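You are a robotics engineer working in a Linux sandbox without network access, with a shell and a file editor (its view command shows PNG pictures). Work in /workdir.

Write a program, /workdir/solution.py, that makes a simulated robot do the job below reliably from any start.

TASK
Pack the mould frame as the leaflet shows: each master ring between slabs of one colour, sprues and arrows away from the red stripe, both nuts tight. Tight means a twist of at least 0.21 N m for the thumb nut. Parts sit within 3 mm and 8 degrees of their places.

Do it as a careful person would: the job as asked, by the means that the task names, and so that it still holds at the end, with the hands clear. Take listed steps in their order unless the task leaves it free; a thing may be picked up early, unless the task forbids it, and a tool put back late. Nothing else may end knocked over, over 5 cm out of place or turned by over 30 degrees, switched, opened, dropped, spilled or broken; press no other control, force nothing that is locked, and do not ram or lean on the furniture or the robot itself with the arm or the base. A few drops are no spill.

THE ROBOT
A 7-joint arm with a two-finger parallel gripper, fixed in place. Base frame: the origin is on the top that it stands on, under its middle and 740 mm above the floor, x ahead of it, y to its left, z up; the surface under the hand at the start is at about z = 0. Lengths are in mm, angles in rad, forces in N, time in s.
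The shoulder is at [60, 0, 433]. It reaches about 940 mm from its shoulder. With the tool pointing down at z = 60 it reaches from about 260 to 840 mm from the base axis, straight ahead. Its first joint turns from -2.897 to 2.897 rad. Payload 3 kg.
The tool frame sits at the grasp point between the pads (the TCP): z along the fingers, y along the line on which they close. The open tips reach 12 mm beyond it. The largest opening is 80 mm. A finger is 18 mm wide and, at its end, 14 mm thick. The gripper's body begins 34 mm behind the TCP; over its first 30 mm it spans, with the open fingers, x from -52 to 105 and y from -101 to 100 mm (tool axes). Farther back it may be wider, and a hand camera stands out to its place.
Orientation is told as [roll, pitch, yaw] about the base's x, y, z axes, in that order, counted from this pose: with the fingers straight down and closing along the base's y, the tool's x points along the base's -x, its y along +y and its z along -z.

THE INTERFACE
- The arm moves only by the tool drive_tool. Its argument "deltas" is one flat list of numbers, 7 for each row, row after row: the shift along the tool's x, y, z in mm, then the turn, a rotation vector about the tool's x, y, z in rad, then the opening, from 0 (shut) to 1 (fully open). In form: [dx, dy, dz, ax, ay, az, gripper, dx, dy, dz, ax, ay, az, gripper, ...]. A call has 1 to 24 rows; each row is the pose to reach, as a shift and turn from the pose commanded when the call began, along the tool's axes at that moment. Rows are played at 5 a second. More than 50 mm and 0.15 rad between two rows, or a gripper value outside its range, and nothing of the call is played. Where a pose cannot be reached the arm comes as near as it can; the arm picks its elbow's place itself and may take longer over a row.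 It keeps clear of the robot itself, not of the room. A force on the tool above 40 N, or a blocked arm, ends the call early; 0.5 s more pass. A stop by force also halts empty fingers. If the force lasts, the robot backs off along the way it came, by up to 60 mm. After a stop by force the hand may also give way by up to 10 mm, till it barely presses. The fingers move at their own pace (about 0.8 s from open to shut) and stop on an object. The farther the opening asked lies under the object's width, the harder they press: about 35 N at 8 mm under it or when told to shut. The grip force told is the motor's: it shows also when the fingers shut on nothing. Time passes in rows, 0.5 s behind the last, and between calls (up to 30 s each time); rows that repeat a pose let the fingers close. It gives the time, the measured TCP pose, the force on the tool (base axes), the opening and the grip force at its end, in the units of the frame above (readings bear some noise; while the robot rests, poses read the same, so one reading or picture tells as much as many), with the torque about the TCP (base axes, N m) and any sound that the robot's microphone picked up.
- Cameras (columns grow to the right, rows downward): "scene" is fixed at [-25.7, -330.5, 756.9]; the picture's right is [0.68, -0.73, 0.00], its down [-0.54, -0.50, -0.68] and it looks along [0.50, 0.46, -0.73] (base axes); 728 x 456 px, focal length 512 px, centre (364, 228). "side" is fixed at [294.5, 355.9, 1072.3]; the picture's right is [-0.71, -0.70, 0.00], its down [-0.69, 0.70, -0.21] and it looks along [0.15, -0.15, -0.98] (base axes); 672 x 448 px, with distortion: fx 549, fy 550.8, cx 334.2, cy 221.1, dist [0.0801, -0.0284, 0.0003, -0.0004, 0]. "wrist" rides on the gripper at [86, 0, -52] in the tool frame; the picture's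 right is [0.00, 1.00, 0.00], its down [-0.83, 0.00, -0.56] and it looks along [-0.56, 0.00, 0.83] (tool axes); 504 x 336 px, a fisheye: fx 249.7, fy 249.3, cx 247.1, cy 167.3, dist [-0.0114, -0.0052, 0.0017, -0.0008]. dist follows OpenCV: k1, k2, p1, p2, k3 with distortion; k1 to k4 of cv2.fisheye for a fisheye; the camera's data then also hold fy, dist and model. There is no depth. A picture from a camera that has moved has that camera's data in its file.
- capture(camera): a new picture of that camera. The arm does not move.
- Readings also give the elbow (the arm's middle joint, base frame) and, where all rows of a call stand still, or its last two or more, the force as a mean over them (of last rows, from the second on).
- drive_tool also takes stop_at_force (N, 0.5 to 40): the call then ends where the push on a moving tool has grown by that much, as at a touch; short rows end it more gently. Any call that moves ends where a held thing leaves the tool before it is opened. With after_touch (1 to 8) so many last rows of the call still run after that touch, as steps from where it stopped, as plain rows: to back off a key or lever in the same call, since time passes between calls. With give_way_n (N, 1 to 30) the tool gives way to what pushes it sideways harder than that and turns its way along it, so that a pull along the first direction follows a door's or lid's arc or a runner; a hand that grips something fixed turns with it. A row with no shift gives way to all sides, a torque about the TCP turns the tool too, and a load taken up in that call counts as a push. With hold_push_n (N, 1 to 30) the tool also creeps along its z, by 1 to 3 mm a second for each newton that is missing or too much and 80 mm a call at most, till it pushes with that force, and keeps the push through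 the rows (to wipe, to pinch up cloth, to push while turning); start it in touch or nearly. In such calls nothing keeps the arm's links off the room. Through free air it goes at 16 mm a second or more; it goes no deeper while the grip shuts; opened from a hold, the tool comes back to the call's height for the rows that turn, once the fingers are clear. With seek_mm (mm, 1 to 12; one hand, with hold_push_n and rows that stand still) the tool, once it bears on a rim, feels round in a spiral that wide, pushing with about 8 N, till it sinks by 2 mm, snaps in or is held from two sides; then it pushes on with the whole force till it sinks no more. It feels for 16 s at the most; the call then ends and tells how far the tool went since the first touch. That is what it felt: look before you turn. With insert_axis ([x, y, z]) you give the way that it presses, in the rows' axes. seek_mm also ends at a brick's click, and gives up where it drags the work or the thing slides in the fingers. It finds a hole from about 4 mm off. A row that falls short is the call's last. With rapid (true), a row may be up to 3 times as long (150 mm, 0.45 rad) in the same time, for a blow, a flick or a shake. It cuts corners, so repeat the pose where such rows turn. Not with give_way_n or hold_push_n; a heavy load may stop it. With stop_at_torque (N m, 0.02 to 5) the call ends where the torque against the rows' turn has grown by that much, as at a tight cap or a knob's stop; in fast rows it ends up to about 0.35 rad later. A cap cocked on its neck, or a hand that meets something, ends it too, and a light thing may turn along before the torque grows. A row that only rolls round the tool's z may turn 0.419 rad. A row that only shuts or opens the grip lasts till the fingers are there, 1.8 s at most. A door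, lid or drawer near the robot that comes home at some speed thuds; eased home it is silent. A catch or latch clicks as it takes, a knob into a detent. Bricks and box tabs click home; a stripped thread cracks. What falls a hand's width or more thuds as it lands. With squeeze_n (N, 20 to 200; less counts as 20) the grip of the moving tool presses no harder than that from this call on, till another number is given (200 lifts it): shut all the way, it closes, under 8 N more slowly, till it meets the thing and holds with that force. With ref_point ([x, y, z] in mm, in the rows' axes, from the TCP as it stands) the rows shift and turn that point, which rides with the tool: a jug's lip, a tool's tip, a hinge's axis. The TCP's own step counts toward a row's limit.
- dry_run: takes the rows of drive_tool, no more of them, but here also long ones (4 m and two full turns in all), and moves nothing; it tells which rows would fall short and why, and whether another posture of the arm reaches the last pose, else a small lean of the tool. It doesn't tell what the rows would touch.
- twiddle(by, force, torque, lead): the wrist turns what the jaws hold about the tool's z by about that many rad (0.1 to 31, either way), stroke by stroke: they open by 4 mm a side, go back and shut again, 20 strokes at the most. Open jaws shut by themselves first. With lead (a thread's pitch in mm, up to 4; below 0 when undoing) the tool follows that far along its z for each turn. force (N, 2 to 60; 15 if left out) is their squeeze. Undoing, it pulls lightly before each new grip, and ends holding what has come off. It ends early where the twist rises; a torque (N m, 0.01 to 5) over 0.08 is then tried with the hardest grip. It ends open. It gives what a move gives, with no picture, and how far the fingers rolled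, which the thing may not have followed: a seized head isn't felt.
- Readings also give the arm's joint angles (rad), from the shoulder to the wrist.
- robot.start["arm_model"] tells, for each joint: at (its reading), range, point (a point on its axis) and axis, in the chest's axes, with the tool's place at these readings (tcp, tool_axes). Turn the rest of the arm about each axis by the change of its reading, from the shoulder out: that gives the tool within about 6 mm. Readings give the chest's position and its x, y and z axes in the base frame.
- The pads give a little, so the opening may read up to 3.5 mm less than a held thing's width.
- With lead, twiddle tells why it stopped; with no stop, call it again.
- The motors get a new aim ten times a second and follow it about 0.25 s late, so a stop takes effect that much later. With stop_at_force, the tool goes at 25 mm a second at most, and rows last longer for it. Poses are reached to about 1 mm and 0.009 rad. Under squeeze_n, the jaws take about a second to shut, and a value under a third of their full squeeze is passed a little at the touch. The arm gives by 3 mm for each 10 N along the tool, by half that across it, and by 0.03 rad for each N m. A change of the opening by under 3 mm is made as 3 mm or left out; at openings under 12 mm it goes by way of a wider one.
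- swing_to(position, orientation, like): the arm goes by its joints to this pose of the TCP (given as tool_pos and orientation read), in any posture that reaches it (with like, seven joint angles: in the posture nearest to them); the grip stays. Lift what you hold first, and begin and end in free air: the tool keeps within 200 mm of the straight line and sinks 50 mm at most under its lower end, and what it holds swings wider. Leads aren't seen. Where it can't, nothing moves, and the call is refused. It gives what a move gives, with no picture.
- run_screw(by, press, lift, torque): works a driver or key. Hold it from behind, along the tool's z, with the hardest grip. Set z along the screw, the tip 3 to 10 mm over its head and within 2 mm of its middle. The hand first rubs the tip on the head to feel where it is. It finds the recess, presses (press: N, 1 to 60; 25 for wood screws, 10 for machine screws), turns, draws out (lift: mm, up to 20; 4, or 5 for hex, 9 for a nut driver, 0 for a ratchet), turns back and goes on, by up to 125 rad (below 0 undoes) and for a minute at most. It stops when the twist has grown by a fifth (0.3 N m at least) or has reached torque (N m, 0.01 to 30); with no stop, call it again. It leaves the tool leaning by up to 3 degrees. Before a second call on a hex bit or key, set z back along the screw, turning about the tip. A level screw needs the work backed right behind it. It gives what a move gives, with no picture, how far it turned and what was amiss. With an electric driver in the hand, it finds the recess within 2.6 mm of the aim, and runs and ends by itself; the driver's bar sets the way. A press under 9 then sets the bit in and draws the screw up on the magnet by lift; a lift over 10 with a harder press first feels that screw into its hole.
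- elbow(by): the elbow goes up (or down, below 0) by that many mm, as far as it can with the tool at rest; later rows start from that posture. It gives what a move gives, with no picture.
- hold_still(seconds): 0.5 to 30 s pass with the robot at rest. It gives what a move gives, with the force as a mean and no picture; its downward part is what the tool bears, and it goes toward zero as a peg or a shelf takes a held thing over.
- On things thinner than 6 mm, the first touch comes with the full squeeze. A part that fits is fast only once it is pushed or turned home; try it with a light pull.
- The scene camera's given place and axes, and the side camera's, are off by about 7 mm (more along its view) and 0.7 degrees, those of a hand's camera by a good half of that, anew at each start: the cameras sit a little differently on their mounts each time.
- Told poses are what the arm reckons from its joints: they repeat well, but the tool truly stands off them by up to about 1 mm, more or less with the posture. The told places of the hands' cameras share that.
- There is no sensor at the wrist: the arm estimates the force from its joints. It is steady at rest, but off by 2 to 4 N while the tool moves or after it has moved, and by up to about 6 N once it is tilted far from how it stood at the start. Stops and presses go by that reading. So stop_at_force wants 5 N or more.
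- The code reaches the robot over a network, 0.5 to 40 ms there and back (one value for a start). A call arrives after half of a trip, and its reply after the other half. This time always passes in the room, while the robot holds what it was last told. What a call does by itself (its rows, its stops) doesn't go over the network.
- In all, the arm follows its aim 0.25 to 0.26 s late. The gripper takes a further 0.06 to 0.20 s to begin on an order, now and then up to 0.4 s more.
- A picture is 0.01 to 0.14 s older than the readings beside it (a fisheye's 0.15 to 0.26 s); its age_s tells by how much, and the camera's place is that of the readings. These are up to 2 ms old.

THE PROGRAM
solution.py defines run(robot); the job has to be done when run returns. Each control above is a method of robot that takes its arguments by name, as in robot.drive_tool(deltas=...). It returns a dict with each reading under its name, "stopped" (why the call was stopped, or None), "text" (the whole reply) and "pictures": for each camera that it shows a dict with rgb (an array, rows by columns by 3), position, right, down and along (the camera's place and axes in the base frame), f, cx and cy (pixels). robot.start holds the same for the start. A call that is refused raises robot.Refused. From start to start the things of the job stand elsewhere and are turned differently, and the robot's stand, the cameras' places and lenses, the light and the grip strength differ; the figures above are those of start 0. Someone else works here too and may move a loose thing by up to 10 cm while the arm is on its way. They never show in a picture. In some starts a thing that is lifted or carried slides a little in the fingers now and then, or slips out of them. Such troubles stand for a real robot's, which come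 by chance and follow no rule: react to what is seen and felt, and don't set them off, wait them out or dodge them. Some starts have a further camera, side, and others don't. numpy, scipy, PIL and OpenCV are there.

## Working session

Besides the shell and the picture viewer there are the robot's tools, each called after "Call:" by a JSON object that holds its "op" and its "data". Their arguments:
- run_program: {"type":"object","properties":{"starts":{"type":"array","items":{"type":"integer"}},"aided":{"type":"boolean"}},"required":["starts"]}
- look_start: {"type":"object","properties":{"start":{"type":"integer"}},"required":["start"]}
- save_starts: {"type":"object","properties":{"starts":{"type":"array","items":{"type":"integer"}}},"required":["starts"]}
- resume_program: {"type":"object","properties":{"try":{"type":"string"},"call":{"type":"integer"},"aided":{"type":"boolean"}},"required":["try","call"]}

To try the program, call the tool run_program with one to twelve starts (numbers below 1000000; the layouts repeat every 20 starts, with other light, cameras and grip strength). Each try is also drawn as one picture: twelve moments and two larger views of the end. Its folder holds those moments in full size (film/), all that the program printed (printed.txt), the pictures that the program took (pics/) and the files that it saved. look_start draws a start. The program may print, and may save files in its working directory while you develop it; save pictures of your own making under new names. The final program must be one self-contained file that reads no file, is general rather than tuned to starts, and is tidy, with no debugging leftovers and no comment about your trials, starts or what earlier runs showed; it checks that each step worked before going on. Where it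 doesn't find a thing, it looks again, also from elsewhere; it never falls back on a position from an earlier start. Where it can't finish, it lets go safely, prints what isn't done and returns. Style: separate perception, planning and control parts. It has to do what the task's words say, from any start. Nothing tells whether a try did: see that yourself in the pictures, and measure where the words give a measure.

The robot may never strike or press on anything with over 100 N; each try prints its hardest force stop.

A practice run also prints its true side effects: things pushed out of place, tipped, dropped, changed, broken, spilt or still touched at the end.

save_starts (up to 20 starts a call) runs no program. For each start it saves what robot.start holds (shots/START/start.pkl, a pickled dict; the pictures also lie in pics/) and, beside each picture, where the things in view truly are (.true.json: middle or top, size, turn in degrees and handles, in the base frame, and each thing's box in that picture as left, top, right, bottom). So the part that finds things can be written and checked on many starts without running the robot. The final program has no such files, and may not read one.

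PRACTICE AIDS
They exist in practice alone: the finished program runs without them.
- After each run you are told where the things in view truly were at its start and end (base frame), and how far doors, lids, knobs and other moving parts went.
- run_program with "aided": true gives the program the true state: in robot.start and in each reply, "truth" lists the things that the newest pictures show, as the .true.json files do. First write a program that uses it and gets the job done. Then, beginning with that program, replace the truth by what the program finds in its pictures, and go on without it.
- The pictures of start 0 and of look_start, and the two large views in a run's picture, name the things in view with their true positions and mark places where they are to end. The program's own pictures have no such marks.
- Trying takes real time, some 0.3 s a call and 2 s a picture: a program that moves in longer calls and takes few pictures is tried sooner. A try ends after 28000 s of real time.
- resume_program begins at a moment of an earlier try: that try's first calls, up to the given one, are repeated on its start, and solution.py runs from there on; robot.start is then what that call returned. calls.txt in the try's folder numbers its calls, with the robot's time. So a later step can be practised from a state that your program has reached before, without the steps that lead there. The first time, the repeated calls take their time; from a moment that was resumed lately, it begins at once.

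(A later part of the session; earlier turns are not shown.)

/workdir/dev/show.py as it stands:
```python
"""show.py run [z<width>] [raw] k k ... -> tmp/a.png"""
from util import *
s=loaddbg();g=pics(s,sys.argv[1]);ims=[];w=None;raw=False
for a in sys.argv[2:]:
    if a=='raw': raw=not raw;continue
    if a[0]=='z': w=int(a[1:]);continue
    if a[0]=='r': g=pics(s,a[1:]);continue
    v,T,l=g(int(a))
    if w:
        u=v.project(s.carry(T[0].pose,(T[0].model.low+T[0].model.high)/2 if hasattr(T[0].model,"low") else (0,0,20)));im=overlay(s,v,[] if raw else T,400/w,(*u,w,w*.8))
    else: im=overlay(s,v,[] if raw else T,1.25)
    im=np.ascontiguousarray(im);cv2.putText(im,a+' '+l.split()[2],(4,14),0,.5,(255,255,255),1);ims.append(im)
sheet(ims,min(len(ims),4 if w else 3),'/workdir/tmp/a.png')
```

```bash
cd /workdir && python3 dev/build.py final && cp solution.py tmp/solution_safe_v10.py && wc -l solution.py && cat src/50_job.py
```

```text
2067 solution.py
# ======================================================================================
# The job
# ======================================================================================

STOCK = {PLATE: 1, FRAME: 2, HOLDER: 1, NUT: 2, RING: 3, PIN: 2, **dict.fromkeys(SLABS, 2)}   # slabs count by colour
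AROUND = [pose(x, y) for x, y in ((-240, 70), (-240, -130), (0, -140), (240, -90), (240, 110), (0, 130))]
STEADY = (0.6, 0.6, 0.6, 0.003, 0.003, 0.004)  # how far the mould may seem off its known pose


class Job:
    def __init__(self, robot):
        self.robot = robot
        self.reach = Reach(robot.start)
        self.planner = Planner(self.reach)
        self.arm = Arm(robot, self.planner)
        self.stack = Stack(Thing(BASE, np.eye(4)))
        self.mould = None                     # the stack at its pose
        self.loose = []                       # the things round it
        self.leaflet = np.zeros((0, 3))
        self.chance = np.random.default_rng(0)
        self.load = None                      # the part in the hand, with its pose in the tool frame
        self.last = None                      # where that part lay, or where it left the hand
        self.strays_first = True              # whether parts that lie askew or on others are taken first
        self.flush_readings = []              # how proud the slabs that were flush felt

    # ---------------------------------------------------------------------------- moving

    def known(self, but=None):
        packed = [Thing(thing.model, self.mould.pose @ thing.pose) for thing in self.stack.things if self.mould]
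        return packed + [thing for thing in self.loose if thing is not but]

    def obstacles(self, but=None):
        return np.vstack([STAND, self.leaflet] + [thing.points for thing in self.known(but)])

    def travel(self, goal):
        way = self.planner.route(self.arm.aim, goal, self.load, self.obstacles())
        self.arm.move(*way, stride=20 if self.load else 40, settle=3)

    def fly(self, goal):
        """Takes the empty hand to a pose, by the joints where it can, so that the elbow stays upright."""
        arm = self.arm
        plan = self.planner.swing(arm.aim, arm.angles, goal, self.obstacles())
        if plan:
            start, end, posture = plan
            arm.move(start)
            arm.swing(end, posture)
        arm.opening = 80.0
        self.travel(goal)

    def untwist(self):
        """Brings the elbow upright. An arm that lies round the stand's mast backs off it and passes it tucked in."""
        arm, reach, front = self.arm, self.reach, self.reach.aloft(1.0, height=400)
        arm.move(at_height(arm.aim, 400))
        if arm.swing(front, reach.posture(front)):
            return
        for bearing in MAST_BEARING + np.array([-0.2, 0.2, 0.6]):
            stage = reach.aloft(bearing, 480, 400) @ turn(z=2.0)
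            arm.swing(stage, reach.posture(stage, arm.angles))
        for stage in [reach.aloft(MAST_BEARING + turned, 150, 750) for turned in (0.6, -0.3, -1.2)] + [front]:
            if not arm.swing(stage, reach.posture(stage)):
                raise Impasse("the arm finds no way past its mast")

    def look_at(self, target, height, yaw=None, avoid=()):
        yaw = yaw_of(self.arm.aim) if yaw is None else yaw
        tool = self.planner.viewpoint(target, height, self.obstacles(), yaw, avoid)
        if tool is None:
            raise Failure("there is no pose from which to see that place")
        self.fly(tool)
        return self.arm.look()

    # --------------------------------------------------------------------------- finding

    def overviews(self):
        """Views of the whole bench: those of the start, then new ones from high above."""
        yield self.arm.first_view
        yield from (View(picture) for name, picture in self.robot.start["pictures"].items() if name != "wrist")
        for bearing in (0, 0.8, -0.8, 1.6, -1.6):
            self.fly(self.reach.aloft(bearing))
            yield self.arm.look()
            yield View(self.robot.capture(camera="scene")["pictures"]["scene"])

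    def find_mould(self):
        """Finds the base plate. Gives a view of it from above."""
        for overview in self.overviews():
            for rough in detect(overview, BASE, self.reach.shoulder, 750):
                self.arm.move(at_height(self.arm.aim, max(self.arm.aim[2, 3], 300)))
                view = self.look_at(carry(rough.pose, (0, 70, 0)), 290, yaw_of(rough.pose) + np.pi / 2)
                for base in detect(view, BASE, rough.pose[:, 3], 100):
                    self.mould = Thing(self.stack, base.pose)
                    return view
        raise Failure("the base plate is nowhere to be seen")

    def calibrate(self):
        """Finds the hand camera's true mount and the base plate's exact pose from views all round."""
        views = []
        for yaw, height, y in ((0, 200, 0), (0, 90, 0), (-1, 110, 0), (1.2, 110, 0), (2.1, 100, -10), (np.pi, 90, -25)):
            tool = self.mould.pose @ pose(0, y, height, np.pi / 2 + yaw) @ DOWN
            if self.reach.slack(tool) > 5 and clearance(tool, 80, self.obstacles()) > 15:
                self.fly(tool)
                views.append(self.arm.look())
        base = Thing(BASE, self.mould.pose)
        misfit = calibrate(self.arm.mount, views, [base])
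        log('calib', len(views), misfit, self.arm.mount.correction, base.pose, pic=(views[1], [base]))  # DBG
        if misfit > 0.6:
            raise Failure("the views of the base plate do not agree")
        self.mould.pose = base.pose

    def missing(self, model):
        return max(0, STOCK[model] - len(alike(self.known(), model)))

    def take_stock(self, view, models=(PLATE, FRAME, HOLDER, *BEDS, NUT, RING)):
        """Notes the parts that a view shows lying on the bench and that are not known yet."""
        eye = view.camera[:3, 3]
        middle = eye[:2] - 0.45 * eye[2] * view.tool[:2, 0]
        for model in filter(self.missing, models):
            for thing in detect(view, model, middle, 1.1 * eye[2], self.missing(model), self.known()):
                if self.missing(model) and all(other.gap(thing.points).min() > -4 for other in self.known()):
                    self.loose.append(thing)
                    self.planner.note_bench(thing.pose[:, 3])
                    if model is HOLDER:
                        self.loose += [Thing(PIN, thing.pose @ pose(x, 0, 4)) for x in (-30, 30)]
                    log('stock', thing.model.name, thing.pose, thing.support, colour_match(view, thing))  # DBG
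        log('survey', pic=(view, self.loose or [self.mould]))  # DBG

    def survey(self, height, turned):
        """Looks over the bench round the mould, from one side, till no part is missing."""
        for spot in AROUND:
            if any(self.missing(model) for model in STOCK):
                yaw = yaw_of(self.mould.pose) + np.pi / 2 + turned
                self.take_stock(self.look_at((self.mould.pose @ spot)[:3, 3], height, yaw))

    def follow(self, view, point, but=None):
        """Updates the poses of the loose things round a point, also of those that someone has moved."""
        for thing in self.loose:
            if thing is not but and thing.gap(point) < 170 and view.shows(thing.points).mean() > 0.5:
                others = self.known(thing)
                found = [locate(view, thing, others=others)]
                if found[0].support < 0.5 and thing.lies_flat:
                    found = detect(view, thing.model, thing.pose[:, 3], 110, 1, others)
                    log('follow', thing.model.name, [(t.model.name, _fmt(inverse(thing.pose) @ t.pose), _fmt(t.support)) for t in found])  # DBG
                if found and found[0].model is thing.model and found[0].support > 0.7:
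                    thing.pose = found[0].pose

    def follow_mould(self, views):
        """Updates the base plate's pose if the views show that it has slid."""
        fits = [refine(views, locate(view, self.mould, 6, 0.05, self.loose), others=self.loose) for view in views]
        moved = max(fits, key=lambda fit: fit.support)
        still = refine(views, self.mould, np.divide(STEADY, 100), self.loose)
        log('mould', inverse(self.mould.pose) @ moved.pose, moved.support, still.support)  # DBG
        if moved.support > max(0.4, still.support + 0.2):
            self.mould.pose = moved.pose

    def search(self, model, last, hunches=()):
        """Looks from three sides round a pose, if a part of this kind has got away."""
        if self.missing(model):
            views = []
            for _ in range(3):
                views.append(self.look_at(last[:3, 3] * [1, 1, 0], 140, avoid=[view.tool for view in views]))
                self.follow(views[-1], last[:3, 3])
            if apart(last, self.mould.pose) < BASE.radius:
                self.follow_mould(views)
            self.loose += find_stray(views, model, last, hunches, self.known(), self.leaflet, self.chance)
            for view in views:
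                self.take_stock(view)

    def confirm(self, view, part, within):
        """Updates a part's pose from a near view. Tells whether it is still there, and forgets it if not."""
        others = self.known(part)
        if within > 5 and part.lies_flat:
            found = detect(view, part.model, part.pose[:, 3], within, 1, others)
            log('confirm', part.model.name, [(t.model.name, _fmt(inverse(part.pose) @ t.pose), _fmt(t.support), _fmt(colour_match(view, t))) for t in found], pic=(view, found or [part]))  # DBG
        else:
            seen = locate(view, part, min(within, 4), 0.04, others)
            log('confirm', part.model.name, inverse(part.pose) @ seen.pose, seen.support, colour_match(view, seen), pic=(view, [seen]))  # DBG
            found = [seen] * bool(sureness(view, seen) > 0.45)
        if found and found[0].model is part.model:
            part.pose = found[0].pose
            return True
        self.loose = [thing for thing in self.loose if thing is not part] + found[:1]
        return False

    def at_hand(self, model):
        """The loose parts of a kind. Looks again if one is missing, or may have been taken for its twin.

        Once the beds are packed, a slab that shows a cavity is a cover turned over.
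        """
        self.search(model, self.last)
        if not any(thing.model is model for thing in self.loose):
            for twin in alike(self.loose, model):
                if self.confirm(self.look_at(twin.middle, 90), twin, 40) and model in COVERS:
                    twin.model, twin.pose = model, twin.turned_over().pose
                self.search(model, twin.pose)
        for spot in AROUND:
            self.search(model, self.mould.pose @ spot)
        return [thing for thing in self.loose if thing.model is model]

    def find(self, model, seat):
        """A loose part of this kind, just seen from near, as are its neighbours."""
        for attempt in range(4):
            parts = self.at_hand(model)
            if not parts and attempt > 1:
                raise Impasse(f"no {model.name} is to be found")
            if not parts:
                continue
            strays = [part for part in parts if self.strays_first and not (part.is_level and part.pose[2, 3] < 5)]
            plans = [(self.planner.grasp_to_fit(part, seat, self.obstacles(part)), part) for part in strays or parts]
            (_, grasp, _), part = min(plans, key=lambda plan: plan[0][0])
            view = self.look_at(part.middle, 90, yaw_of(part.pose @ grasp.tool) if grasp else None)
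            if self.confirm(view, part, 40):
                self.follow(view, part.middle, but=part)
                return part
            self.last = part.pose
        raise Failure(f"the {model.name} is not where it was seen")

    # -------------------------------------------------------------------------- handling

    def take(self, part, grasp):
        """Picks a part up. A grasp that fails stays barred."""
        def over(height):
            tool = part.pose @ grasp.tool
            return pose(*height * unit([0, 0, 1] - tool[2, 1] * tool[:3, 1])) @ tool

        arm = self.arm
        arm.opening, self.last = grasp.opening, part.pose
        self.planner.barred.append(over(0))
        self.travel(at_height(over(25), max(over(25)[2, 3], 72)))
        arm.move(over(25), stride=5, settle=3, stop_at_force=12)
        if not self.confirm(arm.look(), part, 2.5):
            raise Failure(f"the {part.model.name} is gone from its place")
        self.loose.remove(part)
        arm.move(over(20), over(0), stride=5, settle=2, stop_at_force=10)
        arm.grip(0.0)
        if not grasp.width - 5 < arm.width < (grasp.width + grasp.opening) / 2:
            raise Failure(f"the fingers missed the {part.model.name}")
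        self.planner.barred = []
        view = arm.look()
        model = part.model
        if model in SLABS and arm.width > 30:
            model = squashed(model, abs(grasp.tool[0, 1]) > 0.7, arm.width)
        seen = refine([view], Thing(model, part.pose), (0.6, 1, 0.2, 0.003, 0.003, 0.02), self.known(), view.tool)
        log('shut', arm.width, inverse(view.tool) @ seen.pose @ grasp.tool, seen.support, pic=(view, [seen]))  # DBG
        self.load = Thing(model, inverse(view.tool) @ seen.pose)
        arm.move(raised(arm.aim, 20), stride=10)

    def nudge(self, part):
        """Shifts a part that can't be gripped into the open with the finger tips, if they get at it. Tells whether."""
        arm, obstacles = self.arm, self.obstacles(part)
        ends = self.planner.push(part, obstacles) or self.planner.drag(part, obstacles)
        log('drag', part.pose, *(ends or ()))  # DBG
        self.planner.barred, self.last = [], part.pose
        self.loose.remove(part)
        if ends:
            self.travel(at_height(ends[0], max(ends[0][2, 3] + 20, 72)))
            arm.grip(1.0)
            arm.move(raised(ends[0], 6), stride=5, stop_at_force=10)
            arm.move(ends[0], stride=2)
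            arm.move(ends[1], stride=4, stop_at_force=15)
            self.last = ends[1] @ inverse(ends[0]) @ part.pose
            arm.move(raised(arm.aim, 30), stride=15)
        return bool(ends)

    def check_load(self):
        """Takes a picture and updates from it how the load sits in the fingers. Gives the view and the part."""
        view = self.arm.look()
        part = find_in_hand(view, Thing(self.load.model, view.tool @ self.load.pose), [self.mould])
        self.load.pose = inverse(view.tool) @ part.pose
        return view, part

    def unload(self):
        if self.load:
            self.load, self.last = None, self.arm.pose @ self.load.pose

    def let_go(self):
        self.unload()
        if self.arm.opening == 0:
            self.arm.grip(min(80.0, self.arm.width + 8))

    def put_down(self, place):
        """Sets the load down beside the mould."""
        arm = self.arm
        self.travel(raised(place, 22) @ inverse(self.load.pose))
        self.check_load()
        tool = place @ inverse(self.load.pose)
        arm.move(raised(tool, 12), stride=5)
        arm.sink(raised(tool, 0.3))
        self.let_go()
        arm.move(raised(arm.aim, 30), stride=15)

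    def line_up(self, step, place):
        """Brings the load over its place on the base plate. Gives the tool's pose with the load at that place."""
        arm, load = self.arm, self.load
        self.travel(raised(self.mould.pose @ place, step.hover + 9) @ inverse(load.pose))
        for _ in range(3):
            view, part = self.check_load()
            if part.support < 0.3:
                raise Failure(f"the {step.model.name} sits askew in the fingers")
            mould = refine([view], self.mould, STEADY, [part], pivot=self.mould.pose @ place)
            seat = pose(*(mould.pose @ place - self.mould.pose @ place)[:3, 3]) @ self.mould.pose @ place
            goal = (mould.pose @ place if load.model.radius > 60 else seat) @ inverse(load.pose)
            log('align', inverse(raised(goal, step.hover + 9)) @ view.tool, 'mould', inverse(self.mould.pose @ place) @ mould.pose @ place, mould.support, pic=(view, [part, mould]))  # DBG
            arm.come_down_to(raised(goal, step.hover), load.model.radius * bool(load.model.period))
            if apart(goal, view.tool) < 1.5:
                break
        return goal

    def insert(self, step, place):
        """Lowers the load into its place, as far as the fingers can follow."""
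        arm = self.arm
        for _ in range(3):
            tool = self.line_up(step, place)
            tips = lowest(tool, finger_boxes(arm.width)) - (tool @ self.load.pose)[2, 3]
            left = arm.sink(raised(tool, max(step.rest + 0.2, step.rim + 0.8 - tips)))
            log('sunk', left, arm.force)  # DBG
            if left < 1.8:
                return
            arm.move(raised(tool, step.hover), stride=6)
        raise Failure(f"the {step.model.name} does not go in")

    def press_on(self, point, opening):
        """Presses the finger tips on a point of the mould. Gives how much higher than that they meet it."""
        arm = self.arm
        flush = hold_at(*carry(self.mould.pose, point), yaw_of(arm.aim))
        self.travel(raised(flush, 28))
        arm.grip(opening)
        arm.move(raised(flush, 10), stride=6)
        for height in np.arange(7.5, -3, -2.5):
            arm.play([raised(flush, height)] * 2)
            if arm.lag() > 4:
                break
        log('pressed', arm.pose[2, 3] - flush[2, 3], arm.force)  # DBG
        proud = arm.pose[2, 3] - flush[2, 3]
        arm.move(raised(flush, 28), stride=15)
        return proud

    def press_home(self, step):
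        """Presses a slab down till it is flush with its frame."""
        proud = self.press_on(carry(step.seat, (0, 0, LAYER)), 14.0)
        if proud > 1.8:
            raise Failure(f"the {step.model.name} stands proud")
        self.flush_readings.append(proud)

    def bed_down(self, step):
        """Feels whether both ends of the press plate are down, and rubs it off the pins' shoulders if not."""
        arm, plate = self.arm, Thing(PLATE, self.mould.pose @ step.seat)
        grasp = min(fitting_grasps(PLATE), key=lambda grasp: abs(self.reach.roll(plate.pose @ grasp.tool)))
        tool = plate.pose @ grasp.tool
        self.travel(raised(tool, 28))
        for radius in RUBS:
            ends = [self.press_on(carry(step.seat, (x, 0, PLATE_THICK)), 1.0) for x in (-64, 64)]
            if max(ends) < np.median(self.flush_readings) + 1.1:
                return
            arm.opening = grasp.opening
            arm.move(raised(tool, 28), stride=15, settle=3)
            arm.move(raised(tool, 1), stride=5, stop_at_force=10)
            arm.grip(0.0)
            arm.rub(raised(tool, -1.5), radius)
            log('rubbed', arm.lag(), arm.force, arm.width)  # DBG
            self.let_go()
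            arm.move(raised(tool, 28), stride=15)

    def sits(self, step):
        """Whether the camera shows the part in its seat. From one side a lying pin can look like a standing one."""
        seat, sides = self.mould.pose @ step.seat, []
        for _ in range(2 if step.model is PIN else 1):
            view = self.look_at(seat[:3, 3], 100, avoid=sides)
            sides.append(view.tool)
            mould = refine([view], self.mould, STEADY, [Thing(step.model, seat)], seat)
            wanted = Thing(step.model, mould.pose @ step.seat)
            part = locate(view, wanted, 0, 0.35 * (step.model is RING), [mould], (1, 1, 0.3, 0.005, 0.005, 0.05))
            log('placed', inverse(wanted.pose) @ part.pose, part.support, colour_match(view, part), pic=(view, [part, mould]))  # DBG
            if sureness(view, part) < 0.6 or not is_seated(part, wanted.pose, 2):
                return False
        return True

    def nut_hold(self, step):
        """The tool's pose on the seated nut, with the last joint in the middle of its range."""
        stud = (self.mould.pose @ step.seat)[:3, 3]
        return hold_at(*stud[:2], stud[2] + NUT_GRIP, self.reach.bearing(stud) + self.reach.roll_middle)

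    def screw_on(self, step):
        """Puts the held nut on its stud and runs it down till it is tight."""
        arm, hold, stroke = self.arm, self.nut_hold(step), np.radians(300)
        spun = yaw_of(hold) + stroke / 2 - yaw_of(self.mould.pose @ step.seat @ inverse(self.load.pose))
        self.insert(step, step.seat @ pose(yaw=spun))
        arm.play([pose(*arm.aim[:2, 3], arm.aim[2, 3] - 1.9, yaw_of(arm.aim)) @ DOWN] * 2)
        log('preload', arm.lag(), arm.force)  # DBG
        self.unload()
        turns = np.arange(stroke, step.rest / PITCH * 2 * np.pi, stroke) / (2 * np.pi)
        arm.spin_down(stroke, hold[2, 3] + step.rest - PITCH * turns)
        self.tighten()

    def tighten(self):
        if not any(self.arm.twist() for _ in range(12)):
            raise Impasse("the nut does not get tight")

    def plan_fetch(self, part, seat):
        bare_base = Thing(BASE, self.mould.pose) if part.model is PIN else None
        for turning, place in itertools.product((True, False), ways_to_turn(part)):
            part.pose = place
            plan = self.planner.grasp_to_fetch(part, seat, self.obstacles(part), bare_base, turning)
            if plan:
                return plan
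        return None

    def ready(self, model, seat):
        """A loose part, the grasp to fit it and its pose in the seat. A part that lies badly is laid better first."""
        for _ in range(6):
            part = self.find(model, seat)
            _, grasp, place = self.planner.grasp_to_fit(part, seat, self.obstacles(part))
            if grasp:
                log('grasp', _, grasp.tool)  # DBG
                return part, grasp, place
            plan = self.plan_fetch(part, seat) if len(self.planner.barred) < 2 else None
            if plan is None:
                self.strays_first = self.nudge(part)
                self.search(model, self.last)
                break
            grasp, place = plan
            log('fetch', grasp.tool, part.pose, place, 'tools', part.pose @ grasp.tool, place @ grasp.tool)  # DBG
            self.take(part, grasp)
            self.put_down(place)
            self.loose += [Thing(part.model, place)] * bool(part.is_level)
            self.search(model, place)
        raise Failure(f"the hand cannot get at the {model.name}")

    def finish(self, step):
        """Lifts the hand off a part in its seat, and makes sure that the part is right down."""
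        self.arm.move(raised(self.arm.aim, 25), stride=13)
        if step.model in SLABS:
            self.press_home(step)
        if step.model is PLATE:
            self.bed_down(step)

    def bring(self, step):
        """Finds the step's part and puts it in its seat."""
        part, grasp, place = self.ready(step.model, self.mould.pose @ step.seat)
        self.take(part, grasp)
        if step.model is NUT:
            self.screw_on(step)
        else:
            self.insert(step, inverse(self.mould.pose) @ place)
            self.let_go()
        self.finish(step)
        if not self.sits(step):
            raise Failure(f"the {step.model.name} does not sit in its place")

    def free_hand(self):
        """Puts back what the hand still holds, and lifts it clear."""
        arm = self.arm
        log('recover', arm.width, arm.pose, pic=(arm.look(), [Thing(self.load.model, arm.pose @ self.load.pose)] if self.load else [self.mould]))  # DBG
        if self.load and arm.width > 2:
            arm.move(raised(arm.aim, 10), stride=5)
            self.put_down(self.last)
        else:
            self.let_go()
            arm.move(raised(arm.aim, 30), stride=15)

    def recover(self, step):
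        """Finds out where the part has got to after a failure. If it is in its seat, finishes the step and tells so."""
        self.free_hand()
        self.search(step.model, self.last, [raised(self.mould.pose @ step.seat, by) for by in (0, step.rest)])
        seat, proud = self.mould.pose @ step.seat, 9 if step.model in SLABS else step.rest + 2.8
        seated = [part for part in self.loose if part.model is step.model and is_seated(part, seat, proud)]
        if not seated:
            return False
        self.loose.remove(seated[0])
        if step.model is NUT:
            self.arm.opening = NUT_WIDTH + 9
            self.travel(raised(self.nut_hold(step), 30))
            self.arm.move(self.nut_hold(step), stride=5, stop_at_force=10)
            self.tighten()
        self.finish(step)
        return True

    def fit(self, step):
        self.last, self.planner.barred, self.strays_first = self.mould.pose, [], True
        for attempt in range(12):
            try:
                if not (attempt and self.recover(step)):
                    self.bring(step)
                self.stack.things.append(Thing(step.model, step.seat))
                return
            except SETBACKS as failure:
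                log('FAIL', failure)  # DBG
                print(f"{step.model.name}: {failure}")
        raise Impasse(f"the {step.model.name} could not be fitted")

    def explore(self):
        view = self.find_mould()
        self.leaflet = find_leaflet(view, self.mould.pose)
        self.calibrate()
        self.leaflet = find_leaflet(view, self.mould.pose)
        self.take_stock(view, [PLATE, FRAME])
        for height, turned in ((180, 0), (130, np.pi), (150, np.pi / 2)):
            self.survey(height, turned)

    def prepare(self):
        """Finds the mould and the parts, starting anew from elsewhere if that fails."""
        for attempt in range(4):
            try:
                if self.reach.is_twisted(self.arm.pose, self.arm.elbow):
                    self.untwist()
                if attempt:
                    self.fly(self.reach.aloft(0.8 * (attempt - 2)))
                self.explore()
                return
            except SETBACKS as failure:
                log('FAIL', failure)  # DBG
                print(f"looking round: {failure}")
        raise Impasse("the mould and its parts could not be made out")


def run(robot):
    job, steps = Job(robot), packing_steps()
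    try:
        job.prepare()
        while steps:
            job.fit(steps[0])
            steps.pop(0)
        print("The mould frame is packed and both nuts are tight.")
    except (Impasse, *SETBACKS) as failure:
        print(f"Stopped: {failure}. Not done: {', '.join(step.model.name for step in steps)}.")
    try:
        job.free_hand()
        job.arm.move(at_height(job.arm.aim, max(job.arm.aim[2, 3], 180)))
    except SETBACKS as failure:
        print(f"The hand could not be drawn back: {failure}.")
```

```bash
cd /workdir; grep -n -E "pressed|FAIL|calib|sunk" runs/060_start388/log.txt | cut -c1-200 | head -50; echo; for r in runs/060_*; do echo $r $(grep -E "pressed" $r/log.txt | awk '{for(i=1;i<=NF;i++) if($i=="pressed") printf "%s ", $(i+1)}'); done
```

```text
10:27 42s calib 5 0.19 [5.70 -0.93 -7.66|5 3 5] [244.1 462.5 -0.0|yaw -90.4 tilt 0.0] #0
39:62 122s sunk 0.74 (4.30 2.10 1.70)
52:97 173s sunk 0.71 (0.70 -0.20 0.20)
62:146 236s sunk 0.50 (1.00 0.20 -2.50)
74:172 276s sunk 1.59 (2.00 -0.60 2.30)
75:182 288s pressed 1.83 (-0.90 -5.30 11.70)
76:183 289s FAIL the pink bed stands proud
86:204 335s pressed 2.03 (0.10 -4.00 11.70)
87:205 336s FAIL the pink bed stands proud
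97:226 375s pressed 2.03 (-0.90 -5.50 10.10)
98:227 376s FAIL the pink bed stands proud
108:248 419s pressed 2.03 (-1.50 -5.70 11.10)
109:249 420s FAIL the pink bed stands proud
119:270 461s pressed 2.03 (-1.30 -3.80 11.70)
120:271 462s FAIL the pink bed stands proud
130:292 509s pressed 1.83 (-0.30 -4.40 11.80)
131:293 510s FAIL the pink bed stands proud
141:314 545s pressed 2.03 (-1.40 -4.40 10.80)
142:315 546s FAIL the pink bed stands proud
152:336 582s pressed 2.13 (-0.70 -5.10 10.30)
153:337 583s FAIL the pink bed stands proud
163:358 614s pressed 2.03 (-0.70 -5.40 11.60)
164:359 616s FAIL the pink bed stands proud
174:380 656s pressed 2.13 (-0.70 -4.70 11.10)
175:381 658s FAIL the pink bed stands proud
185:402 692s pressed 2.13 (-1.30 -5.50 11.00)
186:403 693s FAIL the pink bed stands proud
196:424 733s pressed 2.03 (-2.20 -4.20 10.60)
197:425 734s FAIL the pink bed stands proud

runs/060_start101 0.07 -0.13 -0.03 -0.13 -0.23 -0.13 0.37 0.17
runs/060_start106 -0.19 -0.19 0.01 -0.19 -0.09 -0.29 0.21 0.31
runs/060_start118 -0.37 -0.37 -0.27 -0.47 -0.57 -0.57 0.23 0.13
runs/060_start1210 0.30 -0.00 -0.00 -0.00 -0.00 0.10 0.50 0.50
runs/060_start2003 -0.22 -0.32 -0.12 -0.72 -0.42 -0.52 0.08 -0.12
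runs/060_start2004
runs/060_start2006 -0.38 -0.48 -0.28 -0.58 -0.58 -0.58 -0.08 -0.18
runs/060_start28 -0.08 0.02 -0.08 -0.28 -0.38 -0.58 0.12 0.32
runs/060_start3083 -0.34 -0.34 -0.44
runs/060_start3097 -0.34 -0.44 -0.44 -0.64 -0.54 -0.64 -0.14 0.16
runs/060_start33 -0.47 -0.37 -0.37 -0.47 -0.47 -0.47 -0.47 -0.17
runs/060_start388 1.83 2.03 2.03 2.03 2.03 1.83 2.03 2.13 2.03 2.13 2.13 2.03
```

```bash
cd /workdir && cat src/40_control.py
```

```text
# ======================================================================================
# Control
# ======================================================================================

TIGHT = 0.21                                  # N m
WRIST_GIVE = 0.03                             # rad for each N m
RUBS = (1.0, 1.6, 2.4)                        # the radii with which a part that has caught feels for its way


class Failure(Exception):
    """A step did not work."""


class Impasse(Exception):
    """The job cannot go on."""


SETBACKS = (Failure, ValueError, cv2.error)   # a picture that can't be worked out counts as a failed step


class Arm:
    """Moves the tool by absolute poses, and keeps track of the pose that is commanded."""

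    def __init__(self, robot, planner):
        self.robot, self.planner, self.mount = robot, planner, Mount()
        self.read(robot.start)
        self.aim, self.opening = self.pose, self.width
        self.first_view = self.view_of(robot.start["pictures"]["wrist"])

    def read(self, reply):
        axes = Rotation.from_euler("xyz", reply["orientation"]).as_matrix() @ DOWN[:3, :3]
        self.pose, self.width = rigid(axes, reply["tool_pos"]), reply["grip_width"]
        self.torque, self.angles, self.elbow = (np.array(reply[key]) for key in ("ft_torque", "joint angles", "elbow"))
        self.force = np.array(reply["wrist_force"])  # DBG

    def view_of(self, picture):
        view = View(picture, self.mount, self.width)
        self.mount.note(self.pose, view.told)
        return view

    def look(self):
        return self.view_of(self.robot.capture(camera="wrist")["pictures"]["wrist"])

    def play(self, poses, **options):
        """Drives through the poses, one for each row."""
        first = 0
        while first < len(poses):
            batch = poses[first:first + 24]
            steps = [step_of(inverse(self.aim) @ p) for p in batch]
            count = max(1, len(list(itertools.takewhile(lambda step: np.linalg.norm(step[3:]) < 2.7, steps))))
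            rows = [np.r_[step, np.clip(self.opening / 80, 0, 1)] for step in steps[:count]]
            try:
                reply = self.robot.drive_tool(deltas=np.ravel(rows).tolist(), **options)
            except self.robot.Refused as refusal:
                raise Failure(f"a move was refused: {refusal}") from refusal
            self.read(reply)
            if reply["stopped"] or "out of reach" in reply["text"]:
                self.aim = self.pose
                raise Failure(reply["stopped"] or "a pose is out of reach")
            self.aim, first = batch[count - 1], first + count
            if self.opening == 0 and self.width < 2:
                raise Failure("the fingers are empty")

    def move(self, *waypoints, stride=40.0, settle=0, **options):
        """Goes through the waypoints by at most `stride` a row, then rests for `settle` rows."""
        poses, at = [], self.aim
        for goal in waypoints:
            swing = 8 * np.linalg.norm(step_of(inverse(at) @ self.planner.between(at, goal, 1 / 8))[3:])
            count = int(np.ceil(max(np.linalg.norm(goal[:3, 3] - at[:3, 3]) / stride, swing / 0.135) - 1e-6))
            poses += [self.planner.between(at, goal, (k + 1) / count) for k in range(count)]
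            at = goal
        self.play(poses + [at] * settle, **options)

    def swing(self, goal, posture):
        """Goes by the joints to a pose. Tells whether the arm found a way."""
        orientation = Rotation.from_matrix(goal[:3, :3] @ DOWN[:3, :3].T).as_euler("xyz")
        try:
            reply = self.robot.swing_to(position=goal[:3, 3].tolist(), orientation=orientation.tolist(),
                                        like=posture.tolist())
        except self.robot.Refused:
            log('swing refused', goal, posture, _tb.format_exc()[-300:])  # DBG
            return False
        self.read(reply)
        self.aim = self.pose if reply["stopped"] else goal
        if reply["stopped"]:
            raise Failure(reply["stopped"])
        return True

    def grip(self, opening):
        self.opening = opening
        self.play([self.aim] * 3)

    def come_down_to(self, goal, size):
        """Comes to rest at the goal from just above it, again if a load of this size is not true to it."""
        for allowed in (0.3, 0.35, 0.4, 0.5, np.inf):
            self.move(raised(goal, 4), goal, settle=2)
            error = step_of(inverse(goal) @ self.pose)
            if np.hypot(*error[:2]) + 0.5 * size * abs(error[5]) < allowed:
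                break
            if size * abs(error[5]) > 0.25:
                self.play([raised(goal, 4) @ turn(z=0.03 + allowed / 50)])

    def lag(self):
        """How far something holds the tool up over its commanded height."""
        return self.pose[2, 3] - self.aim[2, 3]

    def rub(self, level, radius):
        """Circles round a pose, and comes to rest in it."""
        circle = [pose(radius * np.cos(a), radius * np.sin(a)) @ level for a in np.arange(10) * np.pi / 4]
        self.play(circle + [level] * 3)

    def sink(self, goal):
        """Lowers the load to the goal, feeling round under a light push wherever it catches.

        Gives the height that is left.
        """
        for height in np.arange(0, self.aim[2, 3] - goal[2, 3] - 0.5, 2.0)[::-1]:
            level = raised(goal, height)
            self.play([level] * 2)
            for radius in RUBS:
                if self.lag() > 1:
                    log('caught', height, self.lag(), inverse(level) @ self.pose, self.force, self.torque)  # DBG
                    self.rub(level, radius)
            if self.lag() > 2:
                break
        return self.pose[2, 3] - goal[2, 3]

    def roll(self, angle):
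        count = int(np.ceil(abs(angle) / 0.38))
        self.play([self.aim @ turn(z=angle * (k + 1) / count) for k in range(count)])

    def grip_nut(self):
        self.grip(0.0)
        if abs(self.width - NUT_WIDTH) > 3:
            raise Failure("the fingers do not hold the nut")

    def spin_down(self, stroke, heights):
        """Runs a held nut down in long strokes, going to the next height after each. Ends open, half rolled back."""
        for height in heights:
            if self.opening:
                self.roll(-stroke / 2)
                self.grip_nut()
            self.roll(stroke)
            log('stroke', self.lag(), self.force, self.torque, self.width)  # DBG
            self.opening = NUT_WIDTH + 9
            self.play([self.aim])
            self.play([at_height(self.aim, height)])
            self.roll(-stroke / 2)

    def twist(self):
        """Turns a nut on slowly by one stroke, or till it is tight, and tells whether it is.

        A tight nut bears more than the torque asked, and stands while the fingers ride over its knurls.
        """
        def feel():
            self.play([self.aim @ turn(z=step)] * 2)
            return (self.torque[2] + step_of(inverse(self.pose) @ self.aim)[5] / WRIST_GIVE) / 2

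        back, step, torques, widths, tight = 2.5, 0.08, [], [], False
        self.roll(-back)
        free = [feel() for _ in range(8)]
        self.grip_nut()
        while len(torques) < 52 and not tight:
            torques.append(feel() - np.mean(free))
            widths.append(self.width)
            rises = np.diff(widths[-20:])
            tight = sum(torque > TIGHT for torque in torques[-20:]) >= 3 and rises[rises > 0.15].sum() > 0.85
        log('torque', tight, np.mean(free), np.array(torques))  # DBG
        self.grip(NUT_WIDTH + 9)
        self.roll(back - step * len(free + torques))
        return tight
```

```bash
cd /workdir && for r in runs/*_start388 runs/*_start1208 runs/059_*; do [ -f $r/log.txt ] && echo $r $(grep -E "pressed" $r/log.txt | awk '{for(i=1;i<=NF;i++) if($i=="pressed") printf "%s ", $(i+1)}'); done; ls runs/060_start388; sed -n 55,90p runs/060_start388/log.txt | cut -c1-220
```

```text
runs/048_start388
runs/049_start388
runs/059_start388
runs/060_start388 1.83 2.03 2.03 2.03 2.03 1.83 2.03 2.13 2.03 2.13 2.13 2.03
runs/042_start1208
runs/048_start1208
runs/049_start1208
runs/059_start2004 -0.01 -0.31 -0.11 -0.21 5.29 5.39 4.99 5.29 4.99 5.49 -0.31 -0.31 0.29 0.39
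runs/059_start248 -0.30 -0.20 -0.50 -0.50 -0.70 -0.40 -0.20 -0.10
runs/059_start3016 0.29 -0.01 -0.11 -0.21 -0.11 -0.11 0.39 0.29
runs/059_start3019 0.32 0.52 0.32 0.32 0.22 0.02 0.62 0.62
runs/059_start3027 -0.02 -0.02 -0.12 -0.32 -0.32 -0.12 0.28 0.08
runs/059_start3081 0.08 -0.02 0.08 -0.02 -0.42 -0.22 0.28 0.28
runs/059_start3083 -0.33 -0.53 -0.23 -0.63 5.57 5.27 4.97 4.97 4.87 5.07 4.77 5.07 4.67 5.07 4.87 5.27
runs/059_start3097 -0.44 -0.54 -0.34 -0.74 -0.54 -0.54 0.16 -0.14
runs/059_start388
runs/059_start88 -0.21 -0.31 -0.21 -0.31 -0.31 -0.31 -0.01 0.29
calls.txt
dbg.pkl
film
film.png
log.txt
pics
printed.txt
replies.txt
solution.py
106 184s == step 2 window frame real 347
109 189s confirm window frame [('window frame', '[-1.25 -3.68 0.00|0 0 2]', '0.46', '0.99')] #18
109 189s grasp 2.67 [0.0 0.0 14.0|yaw -90.0 tilt 180.0]
113 200s confirm window frame [-1.04 1.12 0.00|0 0 -1] 0.51 0.98 #19
116 204s shut 69.80 [-0.71 0.06 0.74|-3 -5 5] 0.94 #20
120 211s inhand [-0.05 0.03 0.10|0 3 -1] 0.99 [-0.05 0.03 0.10|0 3 -1] 0.99 
120 211s align [-0.67 -0.48 -0.43|5 -6 -5] mould [0.24 0.68 -0.62|1 -1 -1] 0.81 #21
146 236s sunk 0.50 (1.00 0.20 -2.50)
152 242s placed [-0.32 0.30 -0.19|4 0 -3] 0.96 0.56 #22
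152 242s == step 3 pink bed real 403
155 247s confirm pink bed [('pink bed', '[0.69 0.76 0.00|0 0 10]', '0.98', '0.95')] #23
155 247s grasp 6.32 [0.0 0.0 16.0|yaw 180.0 tilt 180.0]
158 252s confirm pink bed [0.01 0.24 0.00|0 0 4] 0.87 0.82 #24
161 256s shut 58.10 [-0.54 -0.08 0.13|2 -4 11] 0.83 #25
164 261s inhand [0.03 -0.06 -0.03|-0 -1 1] 0.84 [-0.00 -0.06 -0.06|-0 -0 1] 0.85 
164 261s align [0.77 -0.40 -0.35|1 -2 -0] mould [-0.32 -0.87 -0.05|1 1 -2] 0.92 #26
169 267s caught 0.00 1.59 [0.03 0.27 -1.59|2 -3 1] (0.50 -2.00 3.80) (0.17 -0.17 -0.09)
170 270s caught 0.00 1.59 [0.43 0.67 -1.59|2 -3 -1] (-0.90 -2.30 5.80) (0.25 -0.22 -0.09)
171 273s caught 0.00 1.59 [-0.27 -0.43 -1.59|4 -5 0] (1.70 0.00 5.40) (0.12 0.18 -0.01)
172 276s sunk 1.59 (2.00 -0.60 2.30)
182 288s pressed 1.83 (-0.90 -5.30 11.70)
183 289s FAIL the pink bed stands proud
184 289s recover 13.90 [244.1 519.6 65.9|yaw 90.2 tilt 180.0] #27
195 305s mould [-0.03 -0.63 0.00|0 0 -1] 0.82 0.65
195 305s strays [('[244.6 520.5 28.0|yaw 89.6 tilt 180.0]', '0.00', '0.40'), ('[244.6 520.5 28.0|yaw -90.4 tilt 180.0]', '0.00', '0.48'), ('[244.6 520.5 28.0|yaw 89.6 tilt 180.0]', '0.00', '0.40'), ('[244.6 520.5 28.0|ya
195 305s stray pink bed [243.0 520.8 14.0|yaw -90.9 tilt 0.0] 0.72 0.87 0.62 0.96 #28
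195 305s stray pink bed [243.0 520.8 14.0|yaw -90.9 tilt 0.0] 0.72 0.87 0.62 0.96 #29
195 305s stray pink bed [243.0 520.8 14.0|yaw -90.9 tilt 0.0] 0.72 0.87 0.62 0.96 #30
195 305s survey #31
195 305s survey #32
195 305s survey #33
204 335s pressed 2.03 (0.10 -4.00 11.70)
205 336s FAIL the pink bed stands proud
206 336s recover 14.40 [244.0 520.1 65.5|yaw -104.8 tilt 180.0] #34
217 349s mould [-0.12 -0.43 0.00|0 0 1] 0.82 0.73
217 349s strays [('[244.6 520.5 28.0|yaw 89.6 tilt 180.0]', '0.00', '0.38'), ('[244.6 520.5 28.0|yaw -90.4 tilt 180.0]', '0.00', '0.44'), ('[244.6 520.5 28.0|yaw 89.6 tilt 180.0]', '0.00', '0.38'), ('[244.6 520.5 28.0|ya
```

```bash
cd /workdir && ls runs/060_start388/film; ls runs/060_start388/pics | tail -5; python3 dev/show.py 60_388 z130 raw 22 27 28 29 30 34
```

```text
00_0s.png
01_30s.png
02_52s.png
03_102s.png
04_131s.png
05_167s.png
06_211s.png
07_263s.png
08_344s.png
09_477s.png
10_605s.png
11_734s.png
454_wrist.png
457_wrist.json
457_wrist.png
460_wrist.json
460_wrist.png
```

View /workdir/tmp/a.png

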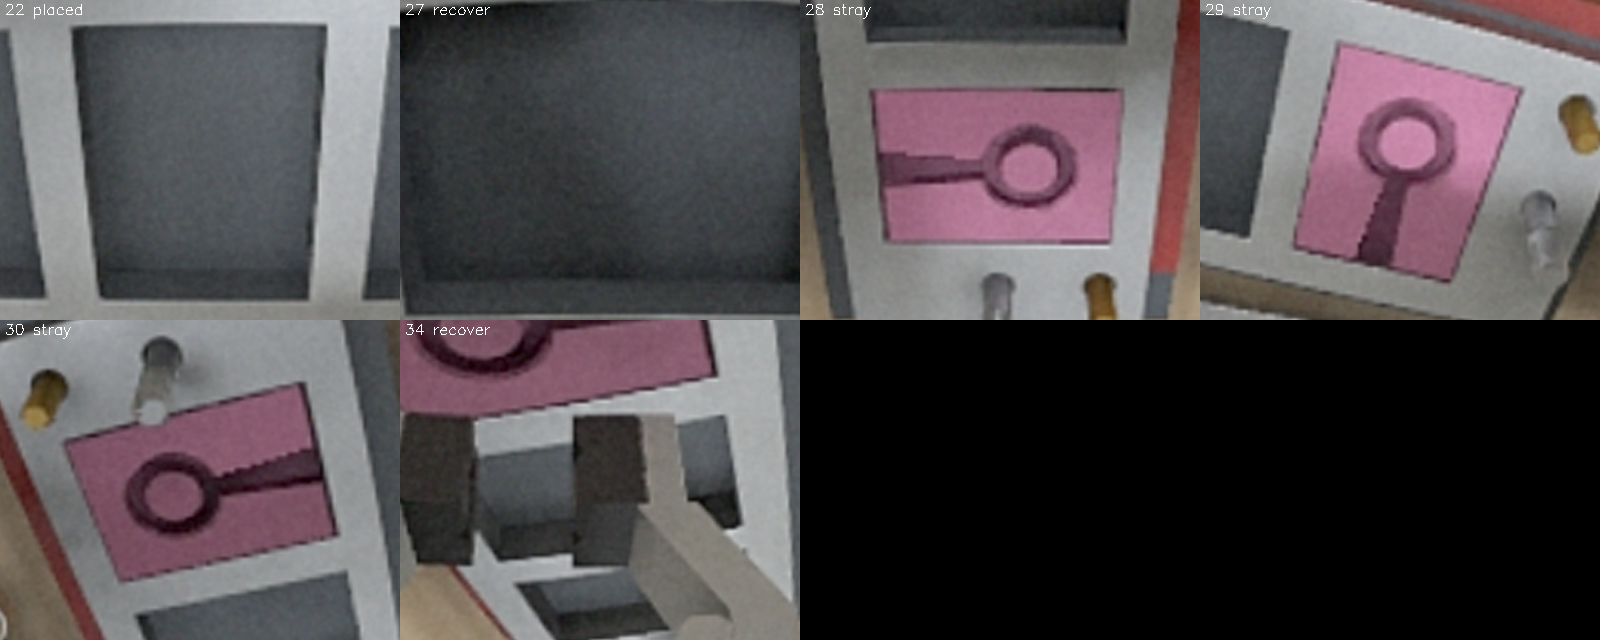

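```bash
cd /workdir && grep -n "^class \|^def " src/20_perception.py src/00_head.py src/30_planning.py | cut -c1-150; sed -n '/^class Mount/,/^class View/p' src/20_perception.py; sed -n '/^class View/,/def rays/p' src/20_perception.py | head -60; sed -n '/^def calibrate/,/^def [a-z_]*(/p' src/20_perception.py
```

```text
src/20_perception.py:10:def wood_tint(tints):
src/20_perception.py:21:class Mount:
src/20_perception.py:39:class View:
src/20_perception.py:124:def sample(image, pixels, how=cv2.INTER_LINEAR):
src/20_perception.py:130:class Thing:
src/20_perception.py:183:def in_sight(view, place, rows, screens):
src/20_perception.py:193:def visible_edges(view, thing, others=()):
src/20_perception.py:202:class Matches:
src/20_perception.py:237:def solve(errors, weights, start, spread, scale):
src/20_perception.py:256:def refine(views, thing, spread=LYING, others=(), pivot=None):
src/20_perception.py:273:def edge_merit(slopes, pixels, normals):
src/20_perception.py:281:def colour_merit(view, colours, in_camera, fill):
src/20_perception.py:288:def best_of(view, thing, places, others=()):
src/20_perception.py:300:def locate(view, thing, within=4.0, turned=0.06, others=(), spread=LYING):
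src/20_perception.py:311:def colour_plan(model, points):
src/20_perception.py:321:def guesses(view, model, middle, radius, count, known=(), foot=0.0):
src/20_perception.py:352:def colour_match(view, thing):
src/20_perception.py:371:def is_there(view, thing):
src/20_perception.py:376:def sureness(view, thing):
src/20_perception.py:381:def alike(things, model):
src/20_perception.py:385:def look_alikes(model):
src/20_perception.py:392:def detect(view, model, middle, radius, count=1, known=()):
src/20_perception.py:403:def find_leaflet(view, base):
src/20_perception.py:425:def find_in_hand(view, part, others):
src/20_perception.py:444:class Traces:
src/20_perception.py:530:def floors_under(point, known):
src/20_perception.py:536:def settle(views, thing, known):
src/20_perception.py:550:def find_stray(views, model, last, hunches, known, leaflet, chance):
src/20_perception.py:568:def calibrate(mount, views, things):
src/00_head.py:18:def pose(x=0.0, y=0.0, z=0.0, yaw=0.0):
src/00_head.py:23:def rigid(axes, origin):
src/00_head.py:29:def poses_of(turns, origins):
src/00_head.py:35:def motion(step):
src/00_head.py:40:def step_of(frame):
src/00_head.py:44:def turn(x=0.0, y=0.0, z=0.0):
src/00_head.py:48:def about(point, change):
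src/00_head.py:53:def inverse(frame):
src/00_head.py:57:def carry(frame, points):
src/00_head.py:61:def carry_each(frames, points):
src/00_head.py:66:def raised(frame, by):
src/00_head.py:70:def at_height(frame, z):
src/00_head.py:74:def yaw_of(frame):
src/00_head.py:78:def tilt_of(frame):
src/00_head.py:82:def lean_of(tool):
src/00_head.py:87:def apart(a, b):
src/00_head.py:91:def wrap(angle, period=2 * np.pi):
src/00_head.py:95:def unit(vectors):
src/00_head.py:99:def grid(radius, cell, z=0.0):
src/00_head.py:105:def box_distance(points, low, high):
src/30_planning.py:9:def heading_of(tool):
src/30_planning.py:14:class Reach:
src/30_planning.py:93:def clearance(tool, opening, obstacles):
src/30_planning.py:100:def lowest(tool, boxes):
src/30_planning.py:105:def clears_bench(tool, opening):
src/30_planning.py:109:def hold_at(x, y, tips, yaw, lean=0.0):
src/30_planning.py:114:class Grasp:
src/30_planning.py:125:def fitting_grasps(model):
src/30_planning.py:144:def fetching_grasps(model):
src/30_planning.py:169:def turning_grasps(part):
src/30_planning.py:181:def end_grasps(part):
src/30_planning.py:189:def any_grasps(part):
src/30_planning.py:198:def turned_back(part):
src/30_planning.py:209:def ways_to_turn(part):
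src/30_planning.py:217:def keeping_clear(grasps, parts):
src/30_planning.py:222:def equal_poses(model, place):
src/30_planning.py:227:class Step:
src/30_planning.py:238:def packing_steps():
src/30_planning.py:251:def is_seated(part, seat, proud):
src/30_planning.py:258:class Planner:
class Mount:
    """Where the hand camera sits on the tool, and how far off the told place it truly is."""

    def __init__(self):
        self.pairs = []
        self.correction = np.eye(4)
        self.on_tool, self.bias = np.eye(4), np.zeros(3)

    def note(self, tool, camera):
        """Takes a told tool pose and camera pose; they differ by the mount and a steady bias."""
        self.pairs.append((tool, camera))
        rows = [np.c_[t[:3, :3], np.eye(3)] for t, _ in self.pairs] + [np.c_[np.zeros((3, 3)), np.diag([0.1, 0.1, 9])]]
        gaps = [c[:3, 3] - t[:3, 3] for t, c in self.pairs] + [np.zeros(3)]
        found = np.linalg.lstsq(np.vstack(rows), np.hstack(gaps), rcond=None)[0]
        axes = Rotation.from_matrix([t[:3, :3].T @ c[:3, :3] for t, c in self.pairs]).mean()
        self.on_tool, self.bias = rigid(axes.as_matrix(), found[:3]), found[3:]


class View:
class View:
    """One picture with its camera. A hand camera's view has a mount and the grip's opening."""

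    def __init__(self, picture, mount=None, opening=80.0):
        self.lens, self.mount, self.opening = picture, mount, opening
        axes = Rotation.from_matrix(np.array([picture[k] for k in ("right", "down", "along")]).T)
        self.told = rigid(axes.as_matrix(), picture["position"])
        self.image = cv2.GaussianBlur(np.asarray(picture["rgb"], np.float32), (0, 0), 0.7)
        self.heeded = np.pad(np.ones(np.subtract(self.image.shape[:2], 8), np.float32), 4)
        self._colours = self._slopes = None

    def without(self, pixels, radius):
        """The same view, but blind round these pixels."""
        view = copy.copy(self)
        view.heeded = self.heeded.copy()
        for pixel in np.int32(pixels.round()).tolist():
            cv2.circle(view.heeded, pixel, radius, 0, -1)
        return view

    @property
    def tool(self):
        return pose(*-self.mount.bias) @ self.told @ inverse(self.mount.on_tool)

    @property
    def camera(self):
        return pose(*-self.mount.bias) @ self.told @ self.mount.correction if self.mount else self.told

    def pixels(self, local):
        """Pixels of points given in the camera's frame."""
        lens = self.lens
        x, y, z = local[..., 0], local[..., 1], np.maximum(local[..., 2], 1e-3)
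        k = lens.get("dist", np.zeros(5))
        if lens.get("model") == "fisheye":
            r = np.hypot(x, y) + 1e-9
            a = np.arctan2(r, z)
            scale = a * np.polyval([*k[3::-1], 1], a * a) / r
            x, y = x * scale, y * scale
        else:
            x, y = np.clip(x / z, -9, 9), np.clip(y / z, -9, 9)
            rr = np.minimum(x * x + y * y, 1.5)
            scale = np.polyval([k[4], k[1], k[0], 1], rr)
            x, y = (x * scale + 2 * k[2] * x * y + k[3] * (rr + 2 * x * x),
                    y * scale + 2 * k[3] * x * y + k[2] * (rr + 2 * y * y))
        return np.stack([lens["f"] * x + lens["cx"], lens.get("fy", lens["f"]) * y + lens["cy"]], axis=-1)

    def project(self, points):
        return self.pixels(carry(inverse(self.camera), points))

    def shows(self, points):
        """Which points lie in the picture and not behind the hand."""
        u, v = np.moveaxis(self.project(points).round().astype(int), -1, 0)
        seen = self.heeded[v.clip(0, self.heeded.shape[0] - 1), u.clip(0, self.heeded.shape[1] - 1)] > 0
        if self.mount:
            seen &= np.hypot(u - self.lens["cx"], v - self.lens["cy"]) < 1.07 * self.lens["f"]
            to_tool = inverse(self.tool)
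            eye = (to_tool @ self.camera)[:3, 3]
            rays = carry(to_tool, points) - eye + 1e-9
            for low, high in finger_boxes(self.opening - 1) + [((-30, -101, -90), (24, 101, -35))]:
                a, b = (low - eye) / rays, (high - eye) / rays
                enter, leave = np.minimum(a, b).max(axis=-1), np.maximum(a, b).min(axis=-1)
def calibrate(mount, views, things):
    """Corrects the hand camera's mount and the things' poses so that all views agree."""
    spread = [4, 4, 4, 0.01, 0.01, 0.01] + [20, 20, 0.3, 0, 0, 0.3] * len(things)
    spread += [0.2, 0.2, 0.2, 0, 0, 0] * len(views)
    start, steps = [thing.pose for thing in things], np.zeros(len(spread))
    told = [view.camera @ inverse(mount.correction) for view in views]
    for within in (6, 2):
        sights = []
        for (v, view), (t, thing) in itertools.product(enumerate(views), enumerate(things)):
            seen = locate(view, thing, within, 0.015, spread=(5, 5, 3, 0.01, 0.01, 0.02))
            if seen.support > 0.4:
                sights.append((v, t, Matches(view, seen, 1.5)))
        if not sights:
            return np.inf

        def errors(x):
            frames = [motion(step) for step in x.reshape(-1, 6)]
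            eyes = [inverse(jitter @ camera @ frames[0]) for jitter, camera in zip(frames[1 + len(things):], told)]
            return np.hstack([matches.errors(eyes[v] @ start[t] @ frames[1 + t]) for v, t, matches in sights])

        for scale in (3, 0.4):
            steps = solve(errors, np.hstack([matches.weights for _, _, matches in sights]), steps, spread, scale)
        mount.correction = motion(steps[:6])
        for t, thing in enumerate(things):
            thing.pose = start[t] @ motion(steps[6 + 6 * t:12 + 6 * t])
    return float(np.median(np.abs(errors(steps))))
```

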